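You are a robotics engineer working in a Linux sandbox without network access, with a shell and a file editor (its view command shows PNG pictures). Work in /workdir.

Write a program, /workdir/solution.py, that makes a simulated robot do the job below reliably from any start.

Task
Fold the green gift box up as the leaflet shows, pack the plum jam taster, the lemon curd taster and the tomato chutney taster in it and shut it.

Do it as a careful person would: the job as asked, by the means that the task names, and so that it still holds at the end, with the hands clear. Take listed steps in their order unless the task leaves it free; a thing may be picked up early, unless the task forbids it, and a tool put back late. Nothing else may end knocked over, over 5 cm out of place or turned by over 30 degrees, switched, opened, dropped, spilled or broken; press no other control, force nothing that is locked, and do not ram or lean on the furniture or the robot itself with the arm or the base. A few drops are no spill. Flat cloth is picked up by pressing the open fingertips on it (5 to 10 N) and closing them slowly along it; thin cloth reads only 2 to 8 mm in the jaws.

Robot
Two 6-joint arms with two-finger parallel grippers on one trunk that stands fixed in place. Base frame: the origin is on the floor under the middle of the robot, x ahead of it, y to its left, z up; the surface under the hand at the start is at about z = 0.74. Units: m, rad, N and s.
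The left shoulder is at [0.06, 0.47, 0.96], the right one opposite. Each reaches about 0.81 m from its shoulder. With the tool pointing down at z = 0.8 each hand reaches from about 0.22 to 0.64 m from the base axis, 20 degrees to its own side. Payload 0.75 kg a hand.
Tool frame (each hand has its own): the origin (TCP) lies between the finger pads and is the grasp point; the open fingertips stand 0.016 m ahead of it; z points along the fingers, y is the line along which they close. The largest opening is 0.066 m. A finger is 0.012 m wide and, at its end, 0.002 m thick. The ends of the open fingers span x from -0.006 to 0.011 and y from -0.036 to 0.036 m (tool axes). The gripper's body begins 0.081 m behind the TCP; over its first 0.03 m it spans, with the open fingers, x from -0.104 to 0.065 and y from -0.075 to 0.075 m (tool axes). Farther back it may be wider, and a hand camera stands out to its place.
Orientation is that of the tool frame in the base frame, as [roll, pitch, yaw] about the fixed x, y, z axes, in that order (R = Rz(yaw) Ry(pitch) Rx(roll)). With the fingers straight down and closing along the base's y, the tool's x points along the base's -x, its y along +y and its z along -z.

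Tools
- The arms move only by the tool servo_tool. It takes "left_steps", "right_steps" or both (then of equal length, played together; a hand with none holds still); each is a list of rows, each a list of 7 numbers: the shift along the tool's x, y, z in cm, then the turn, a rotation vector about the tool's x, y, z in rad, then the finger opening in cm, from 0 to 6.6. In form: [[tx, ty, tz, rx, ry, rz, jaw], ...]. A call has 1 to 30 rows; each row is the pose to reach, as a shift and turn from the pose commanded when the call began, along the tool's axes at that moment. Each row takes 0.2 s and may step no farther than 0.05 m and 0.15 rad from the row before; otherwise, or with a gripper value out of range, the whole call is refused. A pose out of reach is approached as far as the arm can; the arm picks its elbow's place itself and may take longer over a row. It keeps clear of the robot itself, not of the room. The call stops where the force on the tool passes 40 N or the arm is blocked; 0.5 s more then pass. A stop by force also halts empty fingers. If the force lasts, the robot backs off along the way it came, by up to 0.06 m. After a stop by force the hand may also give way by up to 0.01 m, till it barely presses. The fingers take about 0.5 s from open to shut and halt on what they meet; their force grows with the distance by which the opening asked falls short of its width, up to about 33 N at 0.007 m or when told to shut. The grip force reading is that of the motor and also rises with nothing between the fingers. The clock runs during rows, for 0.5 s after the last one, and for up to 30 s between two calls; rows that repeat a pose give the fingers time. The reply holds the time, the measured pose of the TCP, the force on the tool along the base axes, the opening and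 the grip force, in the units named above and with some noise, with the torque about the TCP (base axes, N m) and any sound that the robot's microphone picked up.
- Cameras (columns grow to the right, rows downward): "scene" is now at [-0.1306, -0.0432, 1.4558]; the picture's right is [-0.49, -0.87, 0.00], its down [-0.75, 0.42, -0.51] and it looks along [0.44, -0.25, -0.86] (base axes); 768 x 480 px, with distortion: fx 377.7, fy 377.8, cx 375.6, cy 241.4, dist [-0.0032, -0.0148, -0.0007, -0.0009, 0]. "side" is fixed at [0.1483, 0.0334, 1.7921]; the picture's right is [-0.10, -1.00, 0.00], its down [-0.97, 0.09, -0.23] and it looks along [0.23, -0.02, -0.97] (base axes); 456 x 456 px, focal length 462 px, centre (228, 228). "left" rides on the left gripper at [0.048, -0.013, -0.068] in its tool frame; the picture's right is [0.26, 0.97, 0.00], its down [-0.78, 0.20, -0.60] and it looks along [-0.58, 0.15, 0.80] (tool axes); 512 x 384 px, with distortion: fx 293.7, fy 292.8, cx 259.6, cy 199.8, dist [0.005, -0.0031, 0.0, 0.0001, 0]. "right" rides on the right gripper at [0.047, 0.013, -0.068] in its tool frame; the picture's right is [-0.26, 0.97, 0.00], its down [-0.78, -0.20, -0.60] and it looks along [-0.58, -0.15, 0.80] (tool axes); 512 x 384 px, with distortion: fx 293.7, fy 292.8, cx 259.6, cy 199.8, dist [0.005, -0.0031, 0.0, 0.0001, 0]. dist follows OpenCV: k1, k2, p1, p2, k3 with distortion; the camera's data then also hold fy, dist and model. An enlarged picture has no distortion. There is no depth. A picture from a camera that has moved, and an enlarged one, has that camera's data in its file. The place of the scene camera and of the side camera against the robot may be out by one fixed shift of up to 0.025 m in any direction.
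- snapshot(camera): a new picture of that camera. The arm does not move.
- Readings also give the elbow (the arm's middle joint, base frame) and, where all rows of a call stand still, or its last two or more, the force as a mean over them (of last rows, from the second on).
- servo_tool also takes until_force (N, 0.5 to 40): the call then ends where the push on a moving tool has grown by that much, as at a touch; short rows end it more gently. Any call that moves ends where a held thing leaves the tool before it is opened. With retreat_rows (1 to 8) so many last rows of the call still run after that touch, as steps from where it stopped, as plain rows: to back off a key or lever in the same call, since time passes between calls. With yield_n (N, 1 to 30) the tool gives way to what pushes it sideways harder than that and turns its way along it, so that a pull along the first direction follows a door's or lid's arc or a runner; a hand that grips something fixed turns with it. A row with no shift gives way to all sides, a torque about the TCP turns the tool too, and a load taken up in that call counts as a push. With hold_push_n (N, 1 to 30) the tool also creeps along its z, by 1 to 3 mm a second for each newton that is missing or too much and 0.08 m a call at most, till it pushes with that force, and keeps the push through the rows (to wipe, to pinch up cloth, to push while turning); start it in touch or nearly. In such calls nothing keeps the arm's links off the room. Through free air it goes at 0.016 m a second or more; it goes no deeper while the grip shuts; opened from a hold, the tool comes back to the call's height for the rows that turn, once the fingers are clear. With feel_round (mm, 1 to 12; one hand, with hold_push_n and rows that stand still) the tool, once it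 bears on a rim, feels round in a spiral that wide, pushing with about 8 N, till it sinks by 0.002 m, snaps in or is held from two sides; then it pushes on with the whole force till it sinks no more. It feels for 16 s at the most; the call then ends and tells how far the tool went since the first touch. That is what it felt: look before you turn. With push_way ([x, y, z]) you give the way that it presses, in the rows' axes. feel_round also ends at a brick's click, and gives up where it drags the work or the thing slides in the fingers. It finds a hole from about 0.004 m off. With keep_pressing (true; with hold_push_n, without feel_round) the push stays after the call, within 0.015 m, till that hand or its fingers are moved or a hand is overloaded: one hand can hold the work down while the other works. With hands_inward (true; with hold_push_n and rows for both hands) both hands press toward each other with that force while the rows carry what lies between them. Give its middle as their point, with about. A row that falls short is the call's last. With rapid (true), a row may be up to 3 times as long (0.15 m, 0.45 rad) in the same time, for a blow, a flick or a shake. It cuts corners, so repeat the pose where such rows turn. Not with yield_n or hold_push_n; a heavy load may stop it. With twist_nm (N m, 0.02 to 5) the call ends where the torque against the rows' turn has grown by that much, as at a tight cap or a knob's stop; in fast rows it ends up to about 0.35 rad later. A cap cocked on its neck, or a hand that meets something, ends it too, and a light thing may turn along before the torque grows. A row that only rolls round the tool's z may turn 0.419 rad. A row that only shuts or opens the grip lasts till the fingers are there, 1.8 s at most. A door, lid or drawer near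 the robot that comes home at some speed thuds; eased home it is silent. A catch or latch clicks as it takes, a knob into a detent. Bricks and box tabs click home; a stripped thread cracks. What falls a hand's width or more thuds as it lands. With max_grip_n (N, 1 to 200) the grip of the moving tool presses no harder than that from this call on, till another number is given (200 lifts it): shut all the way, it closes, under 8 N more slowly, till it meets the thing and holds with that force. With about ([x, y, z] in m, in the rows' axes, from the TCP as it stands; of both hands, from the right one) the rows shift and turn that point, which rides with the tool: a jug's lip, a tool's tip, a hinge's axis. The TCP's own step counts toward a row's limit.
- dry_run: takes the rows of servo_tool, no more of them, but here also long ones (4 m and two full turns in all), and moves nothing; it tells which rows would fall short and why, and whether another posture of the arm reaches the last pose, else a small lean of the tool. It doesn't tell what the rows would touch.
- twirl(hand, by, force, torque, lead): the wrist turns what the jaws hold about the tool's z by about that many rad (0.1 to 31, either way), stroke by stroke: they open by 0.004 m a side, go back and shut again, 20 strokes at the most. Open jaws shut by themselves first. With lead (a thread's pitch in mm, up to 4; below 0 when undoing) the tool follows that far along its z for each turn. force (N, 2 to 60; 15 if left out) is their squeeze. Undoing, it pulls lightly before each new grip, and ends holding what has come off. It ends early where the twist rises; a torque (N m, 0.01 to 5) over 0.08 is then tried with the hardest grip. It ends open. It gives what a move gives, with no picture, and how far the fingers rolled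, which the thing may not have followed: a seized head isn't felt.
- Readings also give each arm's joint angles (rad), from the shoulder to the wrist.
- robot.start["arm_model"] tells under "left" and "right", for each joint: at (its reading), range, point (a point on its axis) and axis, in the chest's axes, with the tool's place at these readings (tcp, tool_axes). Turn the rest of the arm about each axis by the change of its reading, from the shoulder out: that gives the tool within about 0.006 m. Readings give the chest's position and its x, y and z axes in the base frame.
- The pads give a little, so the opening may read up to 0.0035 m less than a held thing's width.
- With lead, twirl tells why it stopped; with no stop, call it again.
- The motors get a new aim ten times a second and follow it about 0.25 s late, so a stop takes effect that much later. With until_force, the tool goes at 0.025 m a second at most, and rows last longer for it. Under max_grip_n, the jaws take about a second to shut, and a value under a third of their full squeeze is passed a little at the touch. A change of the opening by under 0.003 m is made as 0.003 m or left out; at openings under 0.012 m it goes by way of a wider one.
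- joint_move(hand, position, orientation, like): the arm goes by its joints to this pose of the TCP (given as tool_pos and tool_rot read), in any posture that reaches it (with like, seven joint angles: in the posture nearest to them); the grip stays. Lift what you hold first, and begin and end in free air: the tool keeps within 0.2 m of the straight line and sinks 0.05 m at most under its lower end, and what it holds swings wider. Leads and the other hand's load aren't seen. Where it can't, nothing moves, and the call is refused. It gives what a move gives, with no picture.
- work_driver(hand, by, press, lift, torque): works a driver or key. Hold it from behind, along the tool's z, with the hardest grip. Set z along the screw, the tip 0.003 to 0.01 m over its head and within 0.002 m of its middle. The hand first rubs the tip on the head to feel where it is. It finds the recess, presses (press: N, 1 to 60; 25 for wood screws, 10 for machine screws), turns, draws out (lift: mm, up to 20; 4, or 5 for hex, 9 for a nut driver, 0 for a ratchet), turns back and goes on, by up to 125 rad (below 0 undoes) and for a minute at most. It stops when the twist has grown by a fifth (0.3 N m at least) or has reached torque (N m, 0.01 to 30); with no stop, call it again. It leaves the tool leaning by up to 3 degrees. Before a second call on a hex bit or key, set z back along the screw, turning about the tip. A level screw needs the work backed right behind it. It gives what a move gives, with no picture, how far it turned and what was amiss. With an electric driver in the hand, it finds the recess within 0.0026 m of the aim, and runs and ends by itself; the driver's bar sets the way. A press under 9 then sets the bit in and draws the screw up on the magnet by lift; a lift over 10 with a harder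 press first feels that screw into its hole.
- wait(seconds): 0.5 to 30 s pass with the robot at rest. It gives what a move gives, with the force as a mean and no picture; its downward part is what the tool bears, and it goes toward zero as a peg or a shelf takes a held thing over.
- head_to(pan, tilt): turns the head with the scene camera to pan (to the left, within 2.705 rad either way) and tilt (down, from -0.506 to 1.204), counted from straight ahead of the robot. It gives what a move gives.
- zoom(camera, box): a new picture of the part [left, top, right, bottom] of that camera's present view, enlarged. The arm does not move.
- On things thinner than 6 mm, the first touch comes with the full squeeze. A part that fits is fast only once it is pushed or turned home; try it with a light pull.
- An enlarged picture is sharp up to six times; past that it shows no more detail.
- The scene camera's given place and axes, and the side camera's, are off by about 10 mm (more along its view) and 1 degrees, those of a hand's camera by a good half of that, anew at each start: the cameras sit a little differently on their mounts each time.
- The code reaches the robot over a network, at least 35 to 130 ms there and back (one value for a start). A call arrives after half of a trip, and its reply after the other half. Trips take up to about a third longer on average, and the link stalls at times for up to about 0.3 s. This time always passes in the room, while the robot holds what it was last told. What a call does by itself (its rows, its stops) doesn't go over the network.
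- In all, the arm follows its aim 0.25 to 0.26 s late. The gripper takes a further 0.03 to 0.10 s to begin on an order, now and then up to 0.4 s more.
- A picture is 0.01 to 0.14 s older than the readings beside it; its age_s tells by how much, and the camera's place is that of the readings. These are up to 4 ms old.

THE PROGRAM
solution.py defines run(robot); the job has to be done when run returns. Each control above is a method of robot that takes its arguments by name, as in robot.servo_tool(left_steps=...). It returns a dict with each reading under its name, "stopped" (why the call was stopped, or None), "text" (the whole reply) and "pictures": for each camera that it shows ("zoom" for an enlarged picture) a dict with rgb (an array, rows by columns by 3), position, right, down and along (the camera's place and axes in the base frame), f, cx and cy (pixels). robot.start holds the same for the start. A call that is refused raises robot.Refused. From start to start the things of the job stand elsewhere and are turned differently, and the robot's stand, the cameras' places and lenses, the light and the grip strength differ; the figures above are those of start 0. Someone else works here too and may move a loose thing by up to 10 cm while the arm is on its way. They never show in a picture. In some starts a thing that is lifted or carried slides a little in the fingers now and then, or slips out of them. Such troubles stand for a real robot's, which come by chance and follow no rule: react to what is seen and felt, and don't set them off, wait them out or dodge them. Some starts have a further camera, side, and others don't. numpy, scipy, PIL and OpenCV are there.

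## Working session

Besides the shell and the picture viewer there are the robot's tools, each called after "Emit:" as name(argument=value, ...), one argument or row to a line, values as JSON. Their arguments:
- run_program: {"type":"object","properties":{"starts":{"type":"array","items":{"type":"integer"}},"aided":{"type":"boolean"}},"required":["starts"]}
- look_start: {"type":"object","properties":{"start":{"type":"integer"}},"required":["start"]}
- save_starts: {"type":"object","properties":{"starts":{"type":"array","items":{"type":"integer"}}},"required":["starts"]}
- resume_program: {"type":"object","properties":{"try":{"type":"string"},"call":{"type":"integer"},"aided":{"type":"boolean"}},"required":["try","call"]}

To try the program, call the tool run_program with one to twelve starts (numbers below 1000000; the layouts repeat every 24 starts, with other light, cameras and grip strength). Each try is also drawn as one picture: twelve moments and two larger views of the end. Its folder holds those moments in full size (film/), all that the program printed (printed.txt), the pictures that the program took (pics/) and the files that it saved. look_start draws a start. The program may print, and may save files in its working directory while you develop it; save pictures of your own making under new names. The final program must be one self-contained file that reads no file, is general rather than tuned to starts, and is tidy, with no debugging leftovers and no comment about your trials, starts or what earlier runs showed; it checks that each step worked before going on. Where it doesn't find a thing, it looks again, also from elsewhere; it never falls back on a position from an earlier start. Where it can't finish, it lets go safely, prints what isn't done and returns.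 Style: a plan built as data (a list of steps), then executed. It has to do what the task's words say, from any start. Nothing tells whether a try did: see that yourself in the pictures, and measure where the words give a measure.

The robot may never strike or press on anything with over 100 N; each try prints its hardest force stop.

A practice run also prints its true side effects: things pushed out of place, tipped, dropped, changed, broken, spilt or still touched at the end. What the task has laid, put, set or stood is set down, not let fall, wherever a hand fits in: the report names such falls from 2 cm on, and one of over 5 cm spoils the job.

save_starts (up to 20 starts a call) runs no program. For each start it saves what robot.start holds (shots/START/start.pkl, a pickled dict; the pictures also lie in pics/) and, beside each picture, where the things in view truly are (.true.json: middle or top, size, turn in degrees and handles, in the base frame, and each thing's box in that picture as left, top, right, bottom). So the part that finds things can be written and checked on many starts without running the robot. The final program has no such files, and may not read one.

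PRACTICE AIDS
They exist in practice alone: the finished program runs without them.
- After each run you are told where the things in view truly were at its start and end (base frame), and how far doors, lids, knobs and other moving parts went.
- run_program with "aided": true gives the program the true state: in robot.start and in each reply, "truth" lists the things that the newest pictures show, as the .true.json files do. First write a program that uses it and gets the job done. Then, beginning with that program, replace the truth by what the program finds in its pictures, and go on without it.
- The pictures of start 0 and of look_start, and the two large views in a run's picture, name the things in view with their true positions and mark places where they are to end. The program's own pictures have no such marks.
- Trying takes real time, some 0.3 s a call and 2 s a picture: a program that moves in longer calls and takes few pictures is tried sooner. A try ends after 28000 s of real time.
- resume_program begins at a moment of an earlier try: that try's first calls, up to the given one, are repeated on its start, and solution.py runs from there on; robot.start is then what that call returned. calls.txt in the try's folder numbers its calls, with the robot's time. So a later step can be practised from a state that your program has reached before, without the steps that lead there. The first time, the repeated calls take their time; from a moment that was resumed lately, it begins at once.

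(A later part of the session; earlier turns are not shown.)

```bash
cd /workdir && cat src/p7_job.py src/p9_plan.py
```

```text
# ---------------------------------------------------------------- the work on the table

SIDE = {"left": LEFT, "right": RIGHT}
LEVEL = np.array([1, 1, 0])
JAR_FOOT = TABLE + 4
JAR_POINTS = np.array([(JAR_WIDTH / 2 * r * cosd(a), JAR_WIDTH / 2 * r * sind(a), z)
                       for a in range(0, 360, 20) for r, z in ((1, 5), (1, 22), (1, JAR_HEIGHT), (0.5, JAR_HEIGHT))])


class Job:
    """The robot and what it knows of the table; aims are given in the box's frame."""

    def __init__(self, robot):
        self.rig = Rig(robot)
        self.box, self.jars, self.clutter = None, {}, np.zeros((0, 3))
        self.blanks, self.blank_views = [], []
        self.station = self.hold = None
        self.locked = set()
        self.attempt = 0

    def things(self, without=None):
        """Points on the leaflet's foot, the tray and the jars."""
        jars = [JAR_POINTS + foot for name, foot in self.jars.items() if name != without]
        return np.vstack([np.zeros((1, 3)), self.clutter, *jars])

    def expect(self, box):
        self.box = box
        self.rig.obstacle = np.vstack([box.points(), self.things()])

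    def placed(self, aim, at=None):
        B = self.box.pose if at is None else at
        return Aim(B @ aim.pose, aim.jaw, B[:3, :3] @ aim.push)

    def approach(self, hand, aims):
        """Go to the first aim, in a posture that suits them all."""
        self.rig.travel(hand, [self.placed(aim).pose for aim in aims])

    def play(self, hand, aims, pace=30, **options):
        self.rig.move({hand: [self.placed(aim) for aim in aims]}, pace, **options)

    def place(self, hand, aims, pace=30):
        """Go through free air and come to rest exactly at the last aim."""
        self.play(hand, aims, pace, free=True)
        self.rig.settle([hand])

    def firm(self, hand, aims, pace=7, limit=6, ways=1):
        self.rig.follow({hand: [self.placed(aim) for aim in aims]}, pace, limit, ways)

    def dwell(self, seconds=8):
        """Give a crease time to set."""
        self.rig.note(self.rig.robot.wait(seconds=seconds))

    def survey(self, likely=None, trust=100):
        """Look at the box and fit its place and its creases. Some creases may have the angles in likely now,
        or still their old ones; trust is the number of pixels by which the former get the benefit of the doubt."""
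        doubtful = list(likely or ())
        guesses = [self.box.changed(angles=likely), self.box][:2 if likely else 1]
        for _ in range(3):
            sighting = Sighting(self.rig.look_at(np.vstack([guess.points() for guess in guesses])), self.rig.balls())
            fits = [(box, sighting.score(box) + bonus) for guess, bonus in zip(guesses, (trust, 0))
                    for box, agreement in [sighting.fit(guess, doubtful)]
                    if agreement > 0.3 and apart(guess.pose, box.pose)[0] < 25]
            if fits:
                return self.expect(max(fits, key=lambda fit: fit[1])[0])
            wide = Sighting(self.rig.look_at(self.box.points(), 70), self.rig.balls())
            found = [wide.fit(place, doubtful)[0] for guess in guesses for place in wide.search(guess)]
            guesses = [max(found, key=wide.score)]
            doubtful = [name for name in PANELS if name not in self.fixed()]
        raise Failed("the box does not show clearly")

    def fixed(self):
        """The panels that can't move any more."""
        parts = [f"{hand} {part}" for hand in self.locked for part in ("outer", "top", "inner", "front ear", "back ear")]
        return ["floor"] + parts + ["front", "back"] * bool(parts)

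    def confirm(self):
        """Is the box still where it was?"""
        before = self.box.pose
        self.survey()
        distance, turn = apart(before, self.box.pose)
        if distance > 12 or turn > 0.08:
            raise Failed("the box has been moved")

    def find_jars(self, names=LABELS):
        """Look for jars beside the box, then all over the table; those that don't show are forgotten."""
        for name in names:
            self.jars.pop(name, None)
        for low, high in (((200, -450), (680, 220)), ((150, -600), (800, 0)), ((150, -50), (800, 550))):
            missing = [name for name in names if name not in self.jars]
            if missing:
                corners = [(x, y, JAR_FOOT + JAR_HEIGHT) for x, y in itertools.product(*zip(low, high))]
                view = self.rig.look_at(corners, 0)
                found = {name: find_jar(view, name, low, high, JAR_FOOT) for name in missing}
                self.jars.update({name: foot for name, foot in found.items() if foot is not None})
        self.expect(self.box)

    def clear_view(self, likely=None):
        """Park the hands that hold nothing; likely gives new angles that some creases may have now."""
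        if likely:
            self.rig.obstacle = np.vstack([self.box.changed(angles=likely).points(), self.things()])
        for hand in HANDS:
            if self.hold is None or hand != self.hold.hand:
                self.rig.park(hand)

    def take_hold(self, hold):
        if hold is not self.hold:
            self.release()
            if hold is not None:
                hold.take(self)
                self.hold = hold
                self.confirm()

    def release(self):
        hold, self.hold = self.hold, None
        if hold is not None:
            hold.release(self)
            self.rig.park(hold.hand)

    def withdraw(self, hand):
        """Open a hand, draw it back along its fingers and park it."""
        arm = self.rig.arms[hand]
        for back, up in ((85, 25), (50, 50), (0, 80)):
            if np.abs(arm.q - PARKED).max() < 0.1:
                return
            try:
                self.rig.relax(hand)
                here = Aim(arm.pose, min(66, arm.width + (12 if arm.width > 36 else 36)))
                self.rig.move({hand: [here, here, here, drawn_back(here, back), drawn_back(here, back, up)]}, 12)
                break
            except (Failed, self.rig.robot.Refused):
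                continue
        self.rig.park(hand)

    def back_off(self):
        """After a mishap: take the working hand away, then the one that holds the box."""
        hold, self.station = self.hold, None
        for hand in HANDS:
            if hold is None or hand != hold.hand:
                self.withdraw(hand)
        try:
            self.release()
        except (Failed, self.rig.robot.Refused):
            self.withdraw(hold.hand)


# ---------------------------------------------------------------- finding the blank and calibrating on it

GAZES = ((340, 50, TABLE), (380, 300, TABLE), (380, -200, TABLE))
VIEWPOINTS = (((-90, 60, 150), 0, 0, 66), ((-60, 90, 110), 30, 40, 66), ((-60, 110, 110), 40, -30, 66),
              ((20, 110, 130), 20, 80, 66), ((-90, 40, 120), 15, -30, 40))


def find_box(job):
    job.clear_view()
    for gaze in GAZES:
        blank = find_blank(job.rig.turn_head(gaze))
        if blank is not None:
            job.expect(Box(blank))
            job.rig.turn_head(GAZES[0])
            return
    raise Failed("no green blank is in sight")


def hand_views(job, hand):
    """Pictures of the flat blank from one hand in several postures."""
    arm, side, views = job.rig.arms[hand], SIDE[hand], []
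    for offset, tilt, roll, jaw in VIEWPOINTS:
        T = hand_pose(job.box.pose[:3, 3] + offset * np.array([1, side, 1]), toward(tilt, -90 * side), V)
        T = T @ pose(spin([0, 0, np.radians(roll * side)]))
        homeward = pose(p=25 * unit((arm.points[0] - T[:3, 3]) * LEVEL))
        for _ in range(12):
            if arm.posture([inv(homeward) @ T, T]) is None:
                T = homeward @ T
        job.rig.travel(hand, [T])
        job.rig.move({hand: [Aim(T, jaw)] * 2}, free=True)
        views.append(job.rig.look(hand))
    job.rig.park(hand)
    return views


def calibrate_on_blank(job):
    """Learn how the arms and the cameras truly stand, then note what else is on the table."""
    rig = job.rig
    job.survey()
    blank, views = job.box.pose, [rig.look_at(job.box.points())]
    views[0].rim = fit_blank(views[0], inv(views[0].pose) @ blank)[1]
    for hand, arm in rig.arms.items():
        own = hand_views(job, hand)
        arm.mount = fit_mount(own + [view for earlier in job.blank_views for view in earlier if view.hand == hand])
        for view in own:
            view.pose = arm.true_pose(view.q) @ arm.mount
            guess = Sighting(view).slide(Box(blank), (16, 8, 4))
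            view.rim = fit_blank(view, inv(view.pose) @ guess.pose)[1]
        if sum(len(view.rim[0]) > 60 for view in own) < 3:
            raise Failed(f"the {hand} hand's camera does not see the blank")
        views += [view for view in own if len(view.rim[0]) > 60]
    job.survey()
    if apart(blank, job.box.pose)[0] > 3:
        raise Failed("the box has been moved")
    rig.scene_error, blank = calibrate(rig.arms, job.blank_views + [views], job.blanks + [blank])
    job.blanks.append(blank)
    job.blank_views.append(views)
    for arm in rig.arms.values():
        arm.read(rig.reply)
        arm.goal = arm.true_pose(arm.want)
    job.clutter = find_clutter(rig.look_around())
    job.expect(Box(blank))
    job.find_jars()


# ---------------------------------------------------------------- moving the box

def room_for(aims, things):
    """How far a hand stays from things and from the arms' plate at these aims (base frame)."""
    centres, radii = (np.concatenate(part) for part in zip(*(hand_balls(aim.pose, aim.jaw) for aim in aims)))
    return np.min(things.query(centres)[0] - radii), np.min(from_mount(centres) - radii)


def fingers_on_blank(job, hand, to):
    """The aims with which shut fingers can push the flat blank all the way: a function of (share, height, force)."""
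    arm, start, things = job.rig.arms[hand], job.box.pose, cKDTree(job.things())
    best = (-np.inf, None)
    for (u, v), roll in itertools.product(((0, 135), (35, 135), (90, 115), (0, 195)), (0, 45, -45, 90, -90)):
        def finger(share, height=0, force=0, place=(u, SIDE[hand] * v, 4), roll=roll):
            tip = carry(blend(start, to, share), place) + height * UP
            away = (tip - arm.points[0]) * LEVEL
            pointing = toward(np.interp(norm(away), (480, 690), (3, 42)), np.degrees(np.arctan2(away[1], away[0])))
            return fingertip(tip, pointing, spin(pointing * np.radians(roll)) @ np.cross(UP, pointing), 0, push=-force * UP)

        way = [finger(0, 130), finger(0), finger(0.5), finger(1), finger(1, 130)]
        room = min(*room_for(way, things), 10)
        if room > best[0] and arm.posture([aim.pose for aim in way]) is not None:
            best = room, finger
    if best[1] is None:
        raise Failed(f"the {hand} hand can't reach the blank")
    return best[1]


def slide_blank(job, to):
    """Slide the flat blank under the fingertips of both hands."""
    rig, fingers = job.rig, {hand: fingers_on_blank(job, hand, to) for hand in HANDS}

    def both(*stops):
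        return {hand: [finger(*stop) for stop in stops] for hand, finger in fingers.items()}

    for hand, way in both((0, 130), (0,), (0.5,), (1,), (1, 130)).items():
        rig.travel(hand, [aim.pose for aim in way])
    job.confirm()
    rig.move(both((0, 130), (0, 8)), free=True)
    rig.settle(HANDS)
    rig.move(both((0,), (0, 0, 16)), 6)
    rig.follow(both(*((share, 0, 16) for share in (0.25, 0.5, 0.75, 1))), 6, 14, LEVEL)
    rig.move(both((1,), (1, 11), (1, 130)), 20)


def haul(job, to, way_in, afterwards=()):
    """Grip the box with the left hand at the last of three aims, slide it along and let go."""
    start, grip = job.box.pose, with_jaw(way_in[-1], 0)
    job.rig.travel("left", [start @ aim.pose for aim in way_in] + [to @ aim.pose for aim in way_in[::-1]])
    job.confirm()
    job.place("left", way_in[:2])
    job.place("left", way_in[2:], 15)
    job.play("left", [grip] * 3)
    job.rig.follow({"left": [job.placed(grip, blend(start, to, share)) for share in (0.5, 1)]}, 7, 4)
    job.expect(Box(to, job.box.angles))
    if afterwards:
        job.play("left", afterwards, 5)
    job.play("left", way_in[-1:] * 2 + way_in[::-1], 15)


def move_box(job, to):
    """Move the box by the best handle that it has so far."""
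    angles = job.box.angles
    if "left" in job.locked:
        at = at_side_wall(LEFT, 40, 30)
        haul(job, to, [drawn_back(at, 80), drawn_back(at, 45), at])
    elif angles["front"] > 60:
        at = at_front_wall(angles["front"], 36)
        haul(job, to, [drawn_back(at, 35, 80), drawn_back(at, 35), at], [at_front_wall(93, 0)])
    elif angles["back"] > 45:
        beside = at_lid_foot(angles["back"], 44, -70)
        haul(job, to, [drawn_back(beside, 0, 60), beside, at_lid_foot(angles["back"], 44)])
    else:
        slide_blank(job, to)
    job.expect(Box(to, angles))


class Station:
    """Where the box stands for a stage of the work. It may shift to the left, and ahead and round within play,
    to keep the box clear of other things and to leave the right hand room on these ways."""

    def __init__(self, x, y, yaw, ahead=(0,), turns=(0,), ways=()):
        shifts = sorted(itertools.product(ahead, range(0, 49, 8), turns), key=lambda shift: norm(np.multiply(shift, (1, 1, 2))))
        self.places, self.ways = [flat_pose(x + dx, y + dy, yaw + turn) for dx, dy, turn in shifts], ways
        self.place = None

    def choose(self, job):
        things, best = cKDTree(job.things()), (-np.inf, self.places[0])
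        for place in self.places:
            ways = [[job.placed(aim, place) for aim in way] for way in self.ways]
            room = min(things.query(Box(place, job.box.angles).points())[0].min(), 12,
                       *(min(np.add(room_for(way, things), (4, 14))) for way in ways))
            if room > best[0] + 1 and all(job.rig.arms["right"].posture([aim.pose for aim in way]) is not None for way in ways):
                best = room, place
            if best[0] > 11:
                break
        return best[1]

    def bring(self, job):
        if job.station is not self:
            self.place = self.choose(job)
        for slack in (4 if job.station is self else 1, 1, 1.5, 2):
            distance, turn = apart(job.box.pose, self.place)
            if distance < 7 * slack and turn < 0.05 * slack:
                job.station = self
                return
            if job.hold:
                job.release()
                job.survey()
            move_box(job, self.place)
            job.clear_view()
            job.survey()
        raise Failed("the box won't go to its place")


# ---------------------------------------------------------------- holding the box

class Pin:
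    """Fingertips that press the box's floor onto the table."""

    def __init__(self, hand, place, tilt, azimuth, jaw, roll=0, height=120):
        self.hand, self.height = hand, height
        self.aim = pressing(place, SIDE[hand], tilt, azimuth, jaw, roll)

    def take(self, job):
        arm, above = job.rig.arms[self.hand], drawn_back(self.aim, 20, self.height)
        job.approach(self.hand, [above, self.aim])
        job.confirm()
        job.place(self.hand, [above, drawn_back(self.aim, 20, self.height - 20)])
        job.place(self.hand, [drawn_back(self.aim, 0, 10)])
        force = 18
        job.play(self.hand, [self.aim, Aim(self.aim.pose, None, -force * UP)], 4)
        for _ in range(3):
            force = np.clip(force + 0.55 * (27 - norm(arm.force)), 10, 28)
            job.play(self.hand, [Aim(self.aim.pose, None, -force * UP)])
            if abs(27 - norm(arm.force)) < 3:
                break

    def release(self, job):
        here = Aim(job.rig.arms[self.hand].goal)
        job.rig.move({self.hand: [here, drawn_back(here, 0, 12), drawn_back(here, 20, self.height)]}, 20)


class LidHold:
    """The left hand holds the back wall upright and presses it down, by the lid's foot."""

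    hand = "left"

    def take(self, job):
        angle = job.box.angles["back"]
        beside, at = at_lid_foot(angle, 44, -70), at_lid_foot(angle, 44)
        job.approach("left", [drawn_back(beside, 0, 60), beside, at, at_lid_foot(87, 0)])
        job.confirm()
        job.place("left", [beside])
        job.place("left", [at], 15)
        job.play("left", [with_jaw(at, 0)] * 3)
        job.firm("left", [at_lid_foot(max(angle, 80), 0, push=-4 * UP), at_lid_foot(87, 0, push=-8 * UP)], ways=LEVEL)
        job.expect(job.box.changed(angles={"back": 87}))

    def release(self, job):
        beside = at_lid_foot(86, 44, -70)
        job.play("left", [at_lid_foot(86, 0)] + [at_lid_foot(86, 44)] * 3 + [beside, drawn_back(beside, 0, 80)])


class FrontHold:
    """A hand grips the finished box's front wall and presses it down."""

    def __init__(self, hand):
        self.hand, self.aim = hand, over_front_wall(SIDE[hand], 30)

    def take(self, job):
        job.approach(self.hand, [drawn_back(self.aim, 70), self.aim])
        job.confirm()
        job.place(self.hand, [drawn_back(self.aim, 35)])
        job.place(self.hand, [self.aim], 12)
        job.play(self.hand, [with_jaw(self.aim, 0)] * 4 + [Aim(self.aim.pose, 0, -14 * UP)])

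    def release(self, job):
        job.play(self.hand, [with_jaw(self.aim, 0), self.aim, self.aim, drawn_back(self.aim, 70)], 20)


class TopHold:
    """The right hand presses on top of the right side wall, out of the lid's way."""

    hand = "right"

    def take(self, job):
        job.approach("right", [drawn_back(on_wall_top(RIGHT, 8), 50), on_wall_top(RIGHT)])
        job.confirm()
        job.place("right", [drawn_back(on_wall_top(RIGHT, 8), 50), on_wall_top(RIGHT, 8)])
        job.play("right", [on_wall_top(RIGHT), on_wall_top(RIGHT, 0, 15)], 3)

    def release(self, job):
        job.play("right", [on_wall_top(RIGHT), on_wall_top(RIGHT, 12), drawn_back(on_wall_top(RIGHT, 100), 20)], 20)


# ---------------------------------------------------------------- the plan

class Step:
    """An action, with where the box stands and how it is held for it. It is done when the creases in gives
    together fall short of their usual angles by less than slack, and check, if there is one, agrees."""

    def __init__(self, text, action, arguments=(), station=None, hold=None, gives=None, slack=12, check=None):
        self.text, self.action, self.arguments = text, action, arguments
        self.station, self.hold = station, hold
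        self.gives, self.slack, self.check = gives or {}, slack, check
        self.failures = 0

    def has_result(self, job):
        short = sum(usual - job.box.angles[name] for name, usual in self.gives.items())
        return short < self.slack and (self.check is None or self.check(job, self.arguments[0]))

    def perform(self, job):
        job.attempt = self.failures
        if self.station:
            self.station.bring(job)
            job.take_hold(self.hold)
        self.action(job, *self.arguments)
        if self.gives:
            job.clear_view(self.gives)
            job.survey(self.gives)
        if not self.has_result(job):
            found = [f"the {name} crease stands at {job.box.angles[name]:.0f} degrees" for name in self.gives]
            raise Failed(", ".join(found) or "it is not where it should be")


def ear_step(hand, wall, station, hold):
    return Step(f"fold the {hand} {wall} ear in", fold_ear, (hand, wall), station, hold, {f"{hand} {wall} ear": 88}, 14)


def side_wall_steps(hand, station, hold, rolling_station, rolling_hold):
    outer, top, inner = (f"{hand} {part}" for part in ("outer", "top", "inner"))
    return [
        Step(f"lift the rim of the {hand} side wall", lift_rim, (hand, side_edge(SIDE[hand]), 62, 3), station, hold,
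             {inner: 12, top: 10, outer: 0}, 11),
        Step(f"raise the {hand} side wall", raise_side_wall, (hand,), station, hold, {outer: 48}, 18),
        Step(f"roll the {hand} side wall in", roll_side_wall, (hand,), rolling_station, rolling_hold,
             {outer: 90, top: 90, inner: 90}, 40, is_locked),
    ]


def pack_step(name, place, tilt, station):
    return Step(f"pack the {name}", pack_jar, (name, place, tilt), station, check=is_packed)


def make_plan():
    for_back = Station(340, 225, 0, ahead=range(-80, 1, 8))
    for_front = Station(380, 222, -2)
    for_right_ears = Station(355, 222, -13, ahead=range(-10, 41, 10), turns=range(-8, 13, 4), ways=[
        sum(ear_way("right", "front").values(), []), sum(ear_way("right", "back").values(), []),
        [side_edge(RIGHT).at_rim(0, 7), side_edge(RIGHT).behind(62)],
        for_hand("right", on_side_wall, [(0, 20, 14, 42, 0, 0, gap) for gap in (24, 0)])])
    for_sides = Station(335, 120, 0)
    for_jars = Station(345, 105, 40)
    for_lid = Station(340, 100, 0)
    back_pin = Pin("right", (12, -50), 42, 52, 60)
    front_pin = Pin("right", (28, -70), 48, 84, 16)
    left_pin = Pin("left", (-5, 30), 25, 90, 40)
    inner_pin = Pin("right", (-10, -25), 18, 70, 6, roll=165, height=190)
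    right_grip = FrontHold("right")
    return [
        Step("find the blank", find_box),
        Step("calibrate the arms on the blank", calibrate_on_blank),
        Step("slide the blank into place and calibrate there", calibrate_on_blank, (), for_back),
        Step("lift the left back ear", lift_rim, ("left", Edge((85, 90), V, 51.5, 1), 46, 1), for_back, back_pin,
             {"left back ear": 19, "back": 0}, 10),
        Step("raise the back wall", raise_back_wall, (), for_back, back_pin, {"back": 73}, 9),
        Step("lift the left front ear", lift_rim, ("left", Edge((-85, 90), V, 51.5, 1), 46, 1), for_front, front_pin,
             {"left front ear": 19, "front": 0}, 10),
        Step("lift the front wall", lift_front_wall, (), for_front, front_pin, {"front": 52, "left front ear": 8}, 28),
        Step("raise the front wall", raise_front_wall, (), for_front, front_pin, {"front": 87}, 13),
        ear_step("left", "front", for_front, front_pin),
        ear_step("left", "back", for_front, front_pin),
        ear_step("right", "front", for_right_ears, left_pin),
        ear_step("right", "back", for_right_ears, left_pin),
        *side_wall_steps("right", for_right_ears, left_pin, for_sides, LidHold()),
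        *side_wall_steps("left", for_sides, inner_pin, for_sides, inner_pin),
        pack_step("plum jam", (24, 0), 27, for_jars),
        pack_step("lemon curd", (-15, 31), 17, for_jars),
        pack_step("tomato chutney", (-15, -31), 17, for_jars),
        Step("fold the flap", fold_flap, (), for_lid, right_grip, {"flap": 78}, 10),
        Step("fold the left wing", fold_wing, ("left",), for_lid, right_grip, {"left wing": 98}),
        Step("fold the right wing", fold_wing, ("right",), for_lid, FrontHold("left"), {"right wing": 98}),
        Step("shut the lid", shut_lid, (), for_lid, TopHold(), {"lid": 90}, 6),
        Step("take the hands away", Job.release),
    ]


def recover(job, plan, index):
    """After a failed step: clear the hands, see how things stand and give the step to go on with."""
    job.back_off()
    if plan[index].station is None:
        return index
    before, step = plan[index - 1:index + 1]
    job.survey({name: job.box.angles[name] for name in before.gives if name not in job.fixed()} | step.gives, -100)
    if not before.has_result(job):
        return index - 1
    return index + bool(step.gives and step.has_result(job))


def execute(job, plan, attempts=4):
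    """Do the steps in turn, each till it has worked; gives those that are left undone."""
    index, troubles = 0, (Failed, job.rig.robot.Refused)
    while index < len(plan) and plan[index].failures < attempts:
        try:
            plan[index].perform(job)
            index += 1
        except troubles as trouble:
            print(f"Could not {plan[index].text}: {trouble}.")
            plan[index].failures += 1
            try:
                index = recover(job, plan, index)
            except troubles as further:
                print(f"Could not recover: {further}.")
    return plan[index:]


def run(robot):
    undone = execute(Job(robot), make_plan())
    print("Not done: " + "; ".join(step.text for step in undone) if undone else "The box is packed and shut.")
```

```bash
cd /workdir && cat src/p6_moves.py && cat src/p4_rig.py
```

```text
# ---------------------------------------------------------------- hand paths, in the box's frame

U, V, UP = np.eye(3)


def toward(tilt, azimuth):
    """A direction that leans by tilt from straight down."""
    return np.array([sind(tilt) * cosd(azimuth), sind(tilt) * sind(azimuth), -cosd(tilt)])


def fingertip(tip, pointing, closing, jaw, finger=0, push=(0, 0, 0)):
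    """Aim for the middle of the fingertips, or with finger +1 or -1 for the tip on that side of closing."""
    return Aim(hand_pose(np.asarray(tip, float), pointing, np.asarray(closing, float), finger * jaw / 2), jaw, push)


def drawn_back(aim, back, up=0):
    return Aim(pose(p=(0, 0, up)) @ aim.pose @ pose(p=(0, 0, -back)), aim.jaw)


def with_jaw(aim, jaw):
    return Aim(aim.pose, jaw)


def mirrored(aim, side):
    """An aim made for the left side, on the given side."""
    M = np.diag([1.0, side, 1, 1])
    return Aim(M @ aim.pose @ M, aim.jaw, aim.push * (1, side, 1))


def fork(wall, angle, depth, slant, lean, jaw, down=0):
    """From the left, one finger behind the front or back wall and the other before it."""
    end, F = 1 if wall == "back" else -1, frame(wall, {wall: angle})
    pointing = np.array([-end * cosd(lean) * sind(slant), -cosd(lean) * cosd(slant), sind(lean)])
    tip = carry(F, (end * 102, 90 - depth, 0 if jaw else CARD / 2))
    tip[2] = max(tip[2], 2.6)
    return fingertip(tip, F[:3, :3] @ pointing, -end * F[:3, 2], jaw, end, -down * UP)


def astride(F, point, pointing, inside, outside):
    """The fingertips that far inside and outside of a panel's middle plane, with the hand's camera on top."""
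    pointing, normal = F[:3, :3] @ pointing, F[:3, 2]
    middle = carry(F, (*point, CARD / 2)) + normal * (inside - outside) / 2
    return fingertip(middle, pointing, normal * -np.sign(np.cross(normal, pointing)[2]), inside + outside)


def at_ear(wall, angle, along, inside, outside, low=False):
    """The left hand at the crease between a wall and its left ear."""
    end, radius, slant, lean = (1, 48 - 6 * low, 19, 5) if wall == "back" else (-1, 42 - 18 * low, 58, 0)
    pointing = -V * cosd(slant) - end * U * sind(slant) - UP * sind(lean)
    return astride(frame(wall, {wall: angle}), (end * (56.5 + radius), 90 + along), pointing, inside, outside)


def at_front_wall(angle, jaw):
    """The left hand astride the front wall."""
    return astride(frame("front", {"front": angle}), (-98, 25), U * cosd(15) - V * sind(15), jaw / 2, jaw / 2)


def on_side_wall(outer, rolled, inset, tilt, lean, jaw=None, gap=0, force=0):
    """The left hand's upper finger on the left inner wall; with no jaw given, the other backs the outer wall."""
    F = frame("left inner", {"left outer": outer, "left top": rolled / 2, "left inner": rolled / 2})
    ray = lambda angle: V * cosd(angle) + UP * sind(angle)
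    tip = carry(F, (5, 226.7, 0)) - inset * ray(max(outer + rolled, 114 - tilt)) + gap * V
    tip = tip + 2 * ray(-tilt) * (outer + rolled < 170)
    tip[2] = max(tip[2], 4.5)
    return fingertip(tip, U * sind(lean) - ray(90 - tilt) * cosd(lean), ray(-tilt),
                     (95 - tip[1]) / cosd(tilt) if jaw is None else jaw, -1, force * F[:3, 2])


class Edge:
    """A panel's free edge, worked by the outer finger of a hand that stands over it."""

    def __init__(self, hinge, outward, radius, roll):
        self.hinge, self.outward = np.array([*hinge, CARD / 2]), np.asarray(outward, float)
        self.radius, self.roll = radius, roll

    def ray(self, angle):
        return self.outward * cosd(angle) + UP * sind(angle)

    def finger(self, tip, tilt, jaw, push):
        return fingertip(tip, -self.ray(90 - tilt), self.roll * self.outward, jaw, self.roll, push)

    def at_rim(self, angle, gap=0, clear=0, squeeze=0):
        """The fingertip against the rim, level with the panel's underside."""
        tip = self.hinge + (self.radius + gap) * self.ray(angle) + (clear - CARD / 2) * self.ray(angle + 90)
        return self.finger(tip, 8, 66, -squeeze * self.ray(angle))

    def behind(self, angle, gap=0, squeeze=0):
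        """The fingertip a little way under the rim, or behind the panel once that is steep."""
        tilt, jaw = np.interp(angle, (70, 150), (15, 20)), np.interp(angle, (70, 150), (66, 40))
        rim = self.hinge + self.radius * self.ray(angle) - CARD / 2 * self.ray(angle + 90)
        tip = rim - 8 * self.ray(max(angle, 84 - tilt)) + gap * self.outward
        tip[2] = max(tip[2], 2.5)
        return self.finger(tip, tilt, jaw, -squeeze * self.ray(angle))


def side_edge(side):
    return Edge((5, side * 165.1), side * V, 61.6, -1)


def pressing(place, side, tilt, azimuth, jaw, roll):
    """Both fingertips side by side on the flat card, the hand leaning to its own side."""
    pointing = toward(tilt, -side * azimuth)
    closing = spin(pointing * np.radians(roll)) @ np.cross(UP, pointing)
    return fingertip((*place, CARD + 5 * sind(tilt)), pointing, closing, jaw)


def at_lid_foot(angle, jaw, depth=14, push=(0, 0, 0)):
    """The left hand astride the lid, just above the back wall."""
    aim = astride(frame("back", {"back": angle}), (143, 82.2 - depth), -V * cosd(19) - U * sind(19), jaw / 2, jaw / 2)
    return Aim(aim.pose, jaw, push)


def at_side_wall(side, height, jaw, force=0, middle=90):
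    """A hand astride a finished side wall."""
    return mirrored(fingertip((5, middle, height), U * sind(33) - UP * cosd(33), V, jaw, push=-force * UP), side)


def at_jar(place, tilt, azimuth, jaw):
    """The right hand on the lid of a jar that stands at place."""
    pointing = toward(tilt, azimuth)
    return fingertip(place + (JAR_HEIGHT - 15) * UP, pointing, np.cross(pointing, UP), jaw)


def over_front_wall(side, jaw):
    """A hand astride the finished box's front wall."""
    return mirrored(fingertip((-56.5, 42, 52), toward(40, -90), U, jaw), side)


def at_flap(angles, angle, jaw):
    """The left hand astride the flap of the upright lid."""
    F = frame("flap", angles | {"flap": angle})
    return fingertip(carry(F, (266, 63, CARD / 2)), F[:3, :3] @ (-V * cosd(22) - U * sind(22)), F[:3, 2], jaw)


def at_wing(angles, along, inside, outside):
    """The left hand at the crease between the upright lid and its left wing."""
    return astride(frame("lid", angles), (180, 82.2 + along), -V * cosd(15) - U * sind(15), inside, outside)


def on_wall_top(side, height=0, force=0):
    """Shut fingers on top of a finished side wall, leaning away from the lid."""
    return mirrored(fingertip((-5, 91, 69 + height), toward(42, -90), -V, 0, push=-force * UP), side)


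def over_corner(lid, flap, tilt, force=0, jaw=None):
    """The left hand's fingers on the outsides of lid and flap; with a jaw given, on the lid alone."""
    angles = {"back": 90, "lid": lid, "flap": flap}
    L, F = frame("lid", angles), frame("flap", angles)
    across = U * cosd(tilt) + UP * sind(tilt)
    if jaw is None:
        front = carry(F, (230.7 + 34, 10, 0))
        jaw = (L[:3, 3] - front) @ L[:3, 2] / (across @ L[:3, 2])
        rear = front + jaw * across
    else:
        rear = carry(L, (230.7 - 30, 10, 0))
    return fingertip(rear, toward(tilt, 0), across, jaw, 1, force * L[:3, 2])


# ---------------------------------------------------------------- moving and looking

def hand_pose(tip, pointing, closing, finger=0.0):
    """Tool pose with the fingertips' middle at tip; with finger, the point that far along closing is at tip."""
    z = unit(pointing)
    y = unit(closing - z * np.dot(closing, z))
    R = np.c_[np.cross(y, z), y, z]
    return pose(R, tip - R @ (TIP + (0, finger, 0)))


def tip_of(T, finger=0.0):
    return carry(T, TIP + (0, finger, 0))


class Rig:
    """The robot with calibrated arms; poses are true poses in the base frame."""

    def __init__(self, robot):
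        self.robot = robot
        self.arms = {name: Arm(name, robot.start) for name in HANDS}
        self.scene = View(robot.start["pictures"]["scene"])
        self.scene_error = np.eye(4)
        self.reply = robot.start
        self.obstacle = np.zeros((1, 3))
        self.clicks = 0

    def note(self, reply):
        self.reply = reply
        self.clicks += "".join(re.findall(r"heard:.*", reply["text"])).count("click")
        for arm in self.arms.values():
            arm.read(reply)
        return reply

    def look(self, hand):
        arm = self.arms[hand]
        view = View(self.robot.snapshot(camera=hand)["pictures"][hand])
        view.hand, view.q, view.load = hand, arm.q, arm.weight(arm.q)
        view.width, view.read_pose = arm.width, arm.read_pose
        view.pose = arm.pose @ arm.mount
        return view

    def look_around(self):
        self.scene = View(self.robot.snapshot(camera="scene")["pictures"]["scene"])
        self.scene.pose = self.scene.given @ self.scene_error
        return self.scene

    def look_at(self, points, margin=12):
        """An enlarged picture of the scene camera that holds these points, with a margin in its pixels."""
        height, width = self.scene.rgb.shape[:2]
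        pixels = self.scene.project(points)
        low, high = pixels.min(0) - margin, pixels.max(0) + margin
        half = max((high - low)[0] / width, (high - low)[1] / height, 1 / 6) * np.array([width, height]) / 2
        half = np.minimum(half, (width / 2, height / 2))
        middle = np.clip((low + high) / 2, half, (width, height) - half)
        box = [float(c) for c in (*(middle - half), *(middle + half))]
        view = View(self.robot.zoom(camera="scene", box=box)["pictures"]["zoom"])
        view.pose = view.given @ self.scene_error
        return view

    def turn_head(self, point):
        offset = np.asarray(point) - (-120, 0, 1460)
        self.note(self.robot.head_to(pan=float(np.arctan2(offset[1], offset[0])),
                                     tilt=float(min(1.2, np.arctan2(-offset[2], norm(offset[:2]))))))
        return self.look_around()

    def balls(self):
        """Centres and radii of balls that cover both arms."""
        return [np.concatenate(part) for part in zip(*(arm.balls(arm.q) for arm in self.arms.values()))]

    def command(self, hand, T, like):
        """Set the arm's aim to the nominal pose T by its joints, whatever its aim was before."""
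        self.note(self.robot.joint_move(
            hand=hand, position=list(T[:3, 3] / 1000), like=list(np.insert(like, 2, 0.0)),
            orientation=list(Rotation.from_matrix(T[:3, :3]).as_euler("xyz"))))
        self.arms[hand].commanded = self.arms[hand].read_pose if self.reply["stopped"] else T

    def swing(self, hand, q):
        """Go to these joint angles by the joints."""
        self.command(hand, self.arms[hand].chain(q)[0], q)
        self.arms[hand].resume()

    def relax(self, hand):
        """Stay in place without pressing on anything."""
        arm = self.arms[hand]
        self.swing(hand, arm.q + arm.lead(arm.q, 0, np.zeros(3)))

    def swing_costs(self, hand, stops):
        """For each pair of joint poses, the way's length plus a charge for coming near anything."""
        arm, other = self.arms[hand], self.arms[HANDS[hand == "left"]]
        things, (others, sizes) = cKDTree(self.obstacle), other.balls(other.q)
        costs = np.zeros((len(stops), len(stops)))
        for (i, a), (j, b) in itertools.combinations(enumerate(stops), 2):
            length = np.abs((b - a) * (1, 1, 1, 0.5, 0.5, 0.3)).max()
            way = [arm.balls(q) for q in np.linspace(a, b, 4 + int(length / 0.06))]
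            centres, radii = np.array([balls[0] for balls in way]), way[0][1]
            x, z = centres[..., 0], centres[..., 2]
            room = np.min([things.query(centres)[0], z - TABLE - 40,
                           from_mount(centres), np.maximum(LEAFLET[0] - x, z - LEAFLET[1]),
                           (norm(centres[:, :, None] - others, axis=-1) - sizes).min(-1)], 0)
            near = np.maximum(0, 45 - (room - radii).min(1)) / 20
            costs[i, j] = costs[j, i] = 0.4 + length + 0.3 * np.sum(near[1:-1] ** 3)
        return costs

    def go_round(self, hand, goal):
        """Go to these joint angles by the way that keeps clear of the box, the room and the other arm."""
        arm = self.arms[hand]
        if np.abs(arm.q - goal).max() < 0.03:
            return
        stops = [arm.q, goal]
        for q in (arm.q, goal):
            stops += [q + (0, -0.5, 0, 0, 0, 0), q + (0, -0.5, 0.5, 0, 0, 0),
                      np.r_[q[0], PARKED[1:3], q[3:]], np.r_[PARKED[:3], q[3:]]]
        stops = np.clip(stops, arm.limits[:, 0] + 0.02, arm.limits[:, 1] - 0.02)
        costs, here = self.swing_costs(hand, stops), 0
        while here != 1:
            step = shortest_path(costs, indices=1, return_predecessors=True)[1][here]
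            if step < 0:
                raise Failed(f"the {hand} arm finds no free way")
            try:
                self.swing(hand, stops[step])
                here = step
            except self.robot.Refused:
                costs[here, step] = costs[step, here] = 0

    def park(self, hand):
        self.go_round(hand, PARKED)

    def travel(self, hand, path):
        """Go through free air to the first of these poses, in the posture that suits them all."""
        q = self.arms[hand].posture(path)
        if q is None:
            raise Failed(f"the {hand} hand can't reach {np.round(tip_of(path[-1]))}")
        self.go_round(hand, q)

    def rows_to(self, hand, last, target, count):
        """Rows of (pose, joint angles, opening, push) from the last one to an Aim; None if a joint would jump."""
        T0, q, jaw, push = last
        rows = []
        for t in np.arange(1, count + 1) / count:
            T = blend(T0, target.pose, t)
            before, q = q, self.arms[hand].reach(T, q)
            if q is None or np.abs(q - before).max() > 0.3:
                return None
            rows.append((T, q, jaw if target.jaw is None else jaw + t * (target.jaw - jaw), push + t * (target.push - push)))
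        return rows

    def plan_rows(self, paths, pace):
        """Cut the hands' paths into rows, more of them where a wrist has to turn fast."""
        rows = {hand: [(arm.goal, arm.want, arm.jaw, arm.push)] for hand, arm in self.arms.items() if hand in paths}
        for aims in zip(*paths.values()):
            gaps = [(*apart(rows[hand][-1][0], aim.pose), norm(aim.push - rows[hand][-1][3])) for hand, aim in zip(paths, aims)]
            count = int(np.ceil(max(max(d / pace, a / min(0.1, pace / 100), f / 4, 0.01) for d, a, f in gaps) - 1e-6))
            for finer in (1, 2, 4, 8):
                more = [self.rows_to(hand, rows[hand][-1], aim, finer * count) for hand, aim in zip(paths, aims)]
                if all(more):
                    break
            else:
                raise Failed(f"a hand can't get to {np.round(tip_of(aims[more.index(None)].pose))}")
            for hand, new in zip(paths, more):
                rows[hand] += new
        return {hand: own[1:] for hand, own in rows.items()}

    def short_rows(self, orders):
        """The hands' rows of (commanded pose, opening), with more rows wherever a step would be too long."""
        last = [self.arms[hand].commanded for hand in orders]
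        finer = {hand: [] for hand in orders}
        for rows in zip(*orders.values()):
            gaps = [apart(before, T) for before, (T, _) in zip(last, rows)]
            count = 1 + int(max(max(d / 48, a / 0.135) for d, a in gaps))
            for hand, before, (T, jaw) in zip(orders, last, rows):
                finer[hand] += [(blend(before, T, (i + 1) / count), jaw) for i in range(count)]
            last = [T for T, _ in rows]
        return finer

    def send(self, orders, holding):
        """Give the hands their rows; card that slides out of the jaws doesn't end them."""
        while any(orders.values()):
            orders, steps = self.short_rows(orders), {}
            for hand, rows in orders.items():
                shifts = [(inv(self.arms[hand].commanded) @ T, jaw) for T, jaw in rows[:30]]
                steps[hand + "_steps"] = [[*(T[:3, 3] / 10), *rotvec(T[:3, :3]), jaw / 10] for T, jaw in shifts]
            stopped = self.note(self.robot.servo_tool(**steps))["stopped"]
            slid = re.search(r"row (\d+).*held thing left", stopped or "")
            for hand, arm in self.arms.items():
                if stopped and hand not in orders:
                    self.command(hand, arm.commanded, arm.q)
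            if stopped and (holding or not slid):
                for hand in orders:
                    self.relax(hand)
                raise Failed(f"a move was {stopped}")
            for hand, rows in orders.items():
                if slid:
                    del rows[:int(slid[1]) - 1]
                    self.command(hand, rows[0][0], self.arms[hand].q)
                else:
                    self.arms[hand].commanded = rows[:30][-1][0]
                    del rows[:30]

    def move(self, paths, pace=30.0, free=False, ease=0.001, holding=False):
        """Play the hands' paths (lists of Aim) together; pace is in mm a row."""
        orders, before = {hand: [] for hand in paths}, {hand: self.arms[hand].q for hand in paths}
        for hand, rows in self.plan_rows(paths, pace).items():
            arm = self.arms[hand]
            for arm.goal, q, arm.jaw, arm.push in rows:
                arm.slip = np.clip(arm.slip + (q - arm.want) / ease, -1, 1)
                arm.want = q
                orders[hand].append((arm.chain(q + arm.lead(q, arm.slip, arm.push))[0], arm.jaw))
        self.send(orders, holding)
        for hand in paths if free else ():
            self.arms[hand].learn(before[hand])

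    def limit_grip(self, hand, force):
        """From now on the hand squeezes no harder than this (N)."""
        still = [[0, 0, 0, 0, 0, 0, self.arms[hand].jaw / 10]]
        self.note(self.robot.servo_tool(max_grip_n=force, **{hand + "_steps": still}))

    def miss(self, hand):
        arm = self.arms[hand]
        return tip_of(arm.pose) - tip_of(arm.goal)

    def settle(self, hands, tolerance=1.0, tries=3):
        """Correct free hands till they are where they were sent."""
        for _ in range(tries):
            off = [hand for hand in hands if norm(self.miss(hand)) > tolerance]
            if not off:
                return
            for hand in off:
                arm = self.arms[hand]
                error = arm.want - arm.q
                arm.slip = np.where(np.abs(error) > 0.001, np.sign(error), 0.8 * arm.slip)
            self.move({hand: [Aim(self.arms[hand].goal)] for hand in off}, free=True)

    def follow(self, paths, pace, limit, ways=1, tolerance=2.0):
        """Play paths against a load: where a hand trails, it adds up to limit (N) till it has caught up."""
        loads = {hand: np.zeros(3) for hand in paths}
        for aims in zip(*paths.values()):
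            for _ in range(4):
                self.move({hand: [Aim(aim.pose, aim.jaw, aim.push + loads[hand])]
                           for hand, aim in zip(paths, aims)}, pace)
                misses = {hand: ways * self.miss(hand) for hand in paths}
                for hand, miss in misses.items():
                    load = loads[hand] - 0.8 * ways * (self.arms[hand].stiffness() @ miss)
                    loads[hand] = load * min(1, limit / norm(load))
                if max(map(norm, misses.values())) < tolerance:
                    break


class Aim:
    """A pose to reach, with the opening (mm) and the force to press with (N, base axes)."""

    def __init__(self, pose, jaw=None, push=(0, 0, 0)):
        self.pose, self.jaw, self.push = pose, jaw, np.array(push, float)
```

```bash
cd /workdir && cat dev/dbg2.py; cat dev/e55.py; cat dev/lg.sh dev/tr.sh; ls runs | tail -20
```

```text
# ======================= dev layer
import pickle, sys, time, traceback
np.set_printoptions(linewidth=200, suppress=True, precision=1)
def short(n): return ''.join(w[0] for w in n.split()[3:])
NAMES={'fw':'front','bw':'back','l':'lid','tf':'flap'}
for _s in('left','right'): NAMES.update({_s[0]+'fe':_s+' front ear',_s[0]+'be':_s+' back ear',_s[0]+'ow':_s+' outer',_s[0]+'wt':_s+' top',_s[0]+'iw':_s+' inner',_s[0]+'lw':_s+' wing'})
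ABBR={v:k for k,v in NAMES.items()}
import builtins
QUIET=[False]
def print(*a,**k):
    if QUIET[0]:
        with open('log.txt','a') as f: builtins.print(*a,file=f,**k)
    else: builtins.print(*a,**k)
class Counted:
    def __init__(s,robot,n=0): s.__dict__.update(robot=robot,n=n,truth={},t=0,fresh=set())
    def __getattr__(s,k):
        v=getattr(s.robot,k)
        if k in('start','Refused'): return v
        def f(**kw):
            s.n+=1
            r=v(**kw); s.t=r.get('time',s.t)
            s.truth.update({t['name']:t for t in r.get('truth',[])}); s.fresh={t['name'] for t in r.get('truth',[])}
            if r.get('stopped'): print('  STOP',s.n,r['stopped'][11:].replace('the held thing left the tool; the commanded pose is now the measured one','slid')[:90])
            m=[l for l in r.get('text','').split('\n') if l.startswith('heard')]
            if m: print('  HEARD',s.n,m[0][7:60])
            return r
        return f
def true_box(c):
    b=c.truth.get('green gift box')
    return None if b is None else flat_pose(b['centre'][0]*1000,b['centre'][1]*1000,b['yaw']+90)
def true_angles(c): return {NAMES[short(n)]:t['now'] for n,t in c.truth.items() if 'now' in t and n in c.fresh and short(n) in NAMES}
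def true_jars(c): return {n[:-7]:np.array(t['centre'])*1000 for n,t in c.truth.items() if n.endswith(' taster') and 'goal' not in n}
class _P(pickle.Pickler):
    def persistent_id(s,o):
        if isinstance(o,Counted): return ('robot',)
        if isinstance(o,type) and globals().get(o.__name__) is o: return ('cls',o.__name__)
        if id(o) in _SHARED: return ('shared',_SHARED[id(o)])
        return None
_SHARED={}
def share(plan):
    for i,st in enumerate(plan):
        for a in('station','hold'):
            if getattr(st,a) is not None: _SHARED.setdefault(id(getattr(st,a)),(st.text,a))
def save(job,text):
    c=job.rig.robot; keep=job.blank_views
    if len(job.blanks)>1: job.blank_views=[]
    with open(f'ck{c.n}.pkl','wb') as f: _P(f).dump((job,text))
    job.blank_views=keep
def load(path,n,robot,plan):
    c=Counted(robot,n)
    class U_(pickle.Unpickler):
        def persistent_load(s,p):
            if p[0]=='shared': return getattr([st for st in plan if st.text==p[1][0]][0],p[1][1])
            return c if p[0]=='robot' else globals()[p[1]]
    job,text=U_(open(f'/workdir/runs/{path}/ck{n}.pkl','rb')).load()
    if robot is not None and 'left_tool_pos' in robot.start: job.rig.note(robot.start)
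    return job,text
_fit=Sighting.fit
def _fit2(self,box,doubtful):
    out=_fit(self,box,doubtful); _fit2.all.append((self,box,list(doubtful),out)); return out
_fit2.all=[]; Sighting.fit=_fit2
_survey=Job.survey
def _survey2(job,likely=None,*a):
    c=job.rig.robot; n0=c.n; doubtful=list(likely or ()); _fit2.all=[]
    try: _survey(job,likely,*a)
    finally:
        sg,guess,dbt,(box,sup)=([f for f in _fit2.all if f[3][0] is job.box] or _fit2.all)[-1]; T=true_box(c); ta=true_angles(c); v=sg.view
        if T is not None:
            e=(inv(T)@box.pose)[:2,3]; ey=(yaw_of(box.pose)-yaw_of(T)+180)%360-180
            bad={k:a for k,a in ta.items() if k in doubtful or abs(a-box.angles[k])>8}|{k:np.nan for k in doubtful if k not in ta}
            line=f"  s{c.n} {np.round(box.pose[:2,3]).astype(int)} {yaw_of(box.pose):.0f} err{np.round(e).astype(int)}{ey:.0f} q{sup:.2f} "+' '.join(f'{ABBR[k]}={box.angles[k]:.0f}/{a:.0f}' for k,a in bad.items())+(f" tilt{c.truth['green gift box']['tilt']}" if c.truth['green gift box']['tilt']>1 else '')
            if c.n-n0>1 or bad or norm(e)>3 or abs(ey)>1.5 or sup<0.55: print(line)
        with open(f'sv{c.n}.pkl','wb') as f: pickle.dump(dict(rgb=v.rgb,pose=v.pose,focal=v.focal,centre=v.centre,guess=(guess.pose,guess.angles),fit=(box.pose,box.angles),doubtful=dbt,T=T,true=ta,balls=job.rig.balls(),support=sup),f)
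Job.survey=_survey2
_perform=Step.perform
STOP_AT=None
class Halt(BaseException): pass
def _perform2(step,job):
    c=job.rig.robot
    save(job,step.text)
    if step.text==STOP_AT: raise Halt()
    print(f'#{c.n} t{c.t:.0f} {step.text}'+(f' (try {step.failures+1})' if step.failures else ''))
    try: _perform(step,job)
    except (Failed,c.Refused) as e:
        print('  FAILED',c.n,[f'{t.name}:{t.lineno}' for t in traceback.extract_tb(e.__traceback__)][2:])
        raise
    if step.action is pack_jar or step.action is calibrate_on_blank:
        tj=true_jars(c); print('  jars',{k[0]:(np.round(v[:2]).astype(int).tolist(),np.round(v[:2]-tj[k][:2]).astype(int).tolist() if k in tj else None) for k,v in job.jars.items()})
Step.perform=_perform2
_cal=calibrate
def calibrate(arms,views,blanks):
    se,B=_cal(arms,views,blanks); T=true_box(_C[0])
    print('  cal',[len(v.rim[0]) for v in views[-1]],*(() if T is None else ((inv(T)@B)[:3,3],round(yaw_of(B)-yaw_of(T),1))))
    return se,B
_choose=Station.choose
def _choose2(st,job):
    T=_choose(st,job); d=T[:2,3]-st.places[0][:2,3]; t=yaw_of(T)-yaw_of(st.places[0])
    if norm(d)>1 or abs(t)>1: print('  station shift',d,round(t))
    return T
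Station.choose=_choose2
_C=[None]
def start(robot,resume=None,stop=None,attempts=4):
    global STOP_AT
    QUIET[0]=True; STOP_AT=stop; plan=make_plan(); share(plan)
    if resume:
        t0=float(re.search(r'time: ([\d.]+)',robot.start['text'])[1]) if 'time' not in robot.start else robot.start['time']
        when=lambda r: [float(l.split()[1]) for l in open(f'/workdir/runs/{r[0]}/calls.txt') if l.split()[0]==str(r[1])][0]
        plan0=plan; pick=min(resume,key=lambda r: abs(when(r)-t0)); STOP_AT=pick[2] if len(pick)>2 else stop
        job,text=load(*pick[:2],robot,plan); k=[s.text for s in plan].index(text); plan=[Step('-',lambda job:0)]+plan[k:]
    else: job=Job(Counted(robot))
    _C[0]=job.rig.robot; _J[0]=job
    try: undone=execute(job,plan,attempts)
    except Halt: print('halted',job.rig.robot.n); return job
    QUIET[0]=False; print('UNDONE' if undone else 'DONE',job.rig.robot.n,job.rig.robot.t,undone[0].text if undone else '')
    return job
_note=Rig.note; _last={}
def _note2(rig,reply):
    _note(rig,reply); c=rig.robot
    if not isinstance(c,Counted) or not QUIET[0] or _J[0] is None or _J[0].box is None: return reply
    fr=[f for f in traceback.extract_stack()[:-1] if f.name not in('send','command','relax','move','follow','play','place','firm','settle','swing','go_round','travel','approach','park','dwell','clear_view','fold_over')][-1]
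    B=_J[0].box.pose; R=B[:3,:3].T; T=true_box(c); I=lambda v: ','.join(f'{x:.0f}' for x in v)
    out=f'{c.n} {fr.name}:{fr.lineno}'
    for h,a in rig.arms.items():
        if np.abs(a.q-PARKED).max()<0.1: continue
        p=tip_of(inv(B)@a.goal); key=(h,'g')
        if key in _last and norm(_last[key]-tip_of(a.goal))<0.01 and _J[0].hold is not None and _J[0].hold.hand==h: out+=f' {h[0].upper()}|F{norm(a.force):.0f} m{I(R@rig.miss(h))}'
        else: out+=f' {h[0].upper()}[{I(p)}] m{",".join(f"{x:.1f}" for x in R@rig.miss(h))} p{I(R@a.push)} F{I(R@a.force)} w{a.width:.0f}'
        _last[key]=tip_of(a.goal)
    if T is not None:
        b=c.truth['green gift box']; out+=f" box{I(carry(inv(B),np.array(b['centre'])*1000))},{(yaw_of(T)-yaw_of(B)+180)%360-180:.0f}"+(f" t{b['tilt']}" if b['tilt'] else '')
    for k,v in true_angles(c).items():
        if abs(v-_last.get(k,0))>STEP_: out+=f' {ABBR[k]}={v:.0f}'; _last[k]=v
    with open('trace.txt','a') as f: f.write(out+'\n')
    return reply
Rig.note=_note2
_J=[None]; STEP_=1.5
STEP_=0.7
def roll_side_wall(job, hand):
    def aims(*rows):
        return for_hand(hand, lambda *row: on_side_wall(*row[:4], 33, *row[4:]), rows)
    side, angles, clicks = SIDE[hand], job.box.angles, job.rig.clicks
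    outer, rolled = angles[f"{hand} outer"], angles[f"{hand} top"] + angles[f"{hand} inner"]
    first = aims((min(outer - 3, 80), min(rolled, 22), 18, 45, 30, 14))
    roll = aims(*[row for row in ((55, 34, 16, 45, 35), (75, 45, 18, 45, 55), (84, 62, 18, 45, 58)) if row[0] > outer],
                (88, 80, 20, 35), (90, 100, 20, 25), (90, 125, 16, 12), (90, 142, 10, 4))
    job.approach(hand, [drawn_back(first[0], 20, 60)] + first + roll)
    job.place(hand, first)
    for aim in roll:
        job.firm(hand, [aim])
    job.rig.limit_grip(hand, 10)
    for width in (34,28,22,16,10):
        job.play(hand, [at_side_wall(side, 28, width-3 if width>10 else 0, middle=95 - width / 2)] * 3, 4); print('   w',width,job.rig.reply[hand+'_gripper_force'])
    job.dwell(1)
    for z,f in((28,4),(26,8),(24,12),(20,12),(16,12)):
        job.play(hand, [at_side_wall(side, z, 0,f)], 2)
    job.play(hand, [at_side_wall(side, 16, 0)], 2)
    job.play(hand, [at_side_wall(side, 16, 28)]*3, 2)
    job.rig.limit_grip(hand, 200)
    raise Halt()
#!/bin/bash
# lg.sh run [from call] : compact log
f=/workdir/runs/$1/log.txt
awk -v from=${2:-0} '/^#/{n=substr($1,2)+0} n>=from' $f | grep -v '^  s[0-9]* .*q[0-9.]* $' | grep -v "FAILED [0-9]* \[\]" | sed 's/\/nan//g; s/ degrees//g; s/ crease stands at//g; s/^Could not [^:]*:/  ->/; s/^#\([0-9]*\) t[0-9]* /#\1 /; s/^  s\([0-9]*\) \[[^]]*\] [-0-9]* /  s\1 /; s/ the / /g' | cut -c1-130
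#!/bin/bash
awk -v a=$2 -v b=$3 '$1>=a && $1<=b' /workdir/runs/$1/trace.txt | sed 's/^\([0-9]*\) \([a-z_]\{1,8\}\)[a-z_]*:[0-9]*/\1 \2/; s/ p0,0,0//g; s/-0\([, ]\)/0\1/g' | cut -c1-${4:-140}
086_start19
087_start15
087_start19
088_start15
089_start19
090_start19
091_start0
092_start0
093_start1
093_start15
093_start19
093_start22
093_start4
093_start8
094_start1
094_start15
095_start4
096_start1
096_start15
096_start4
```

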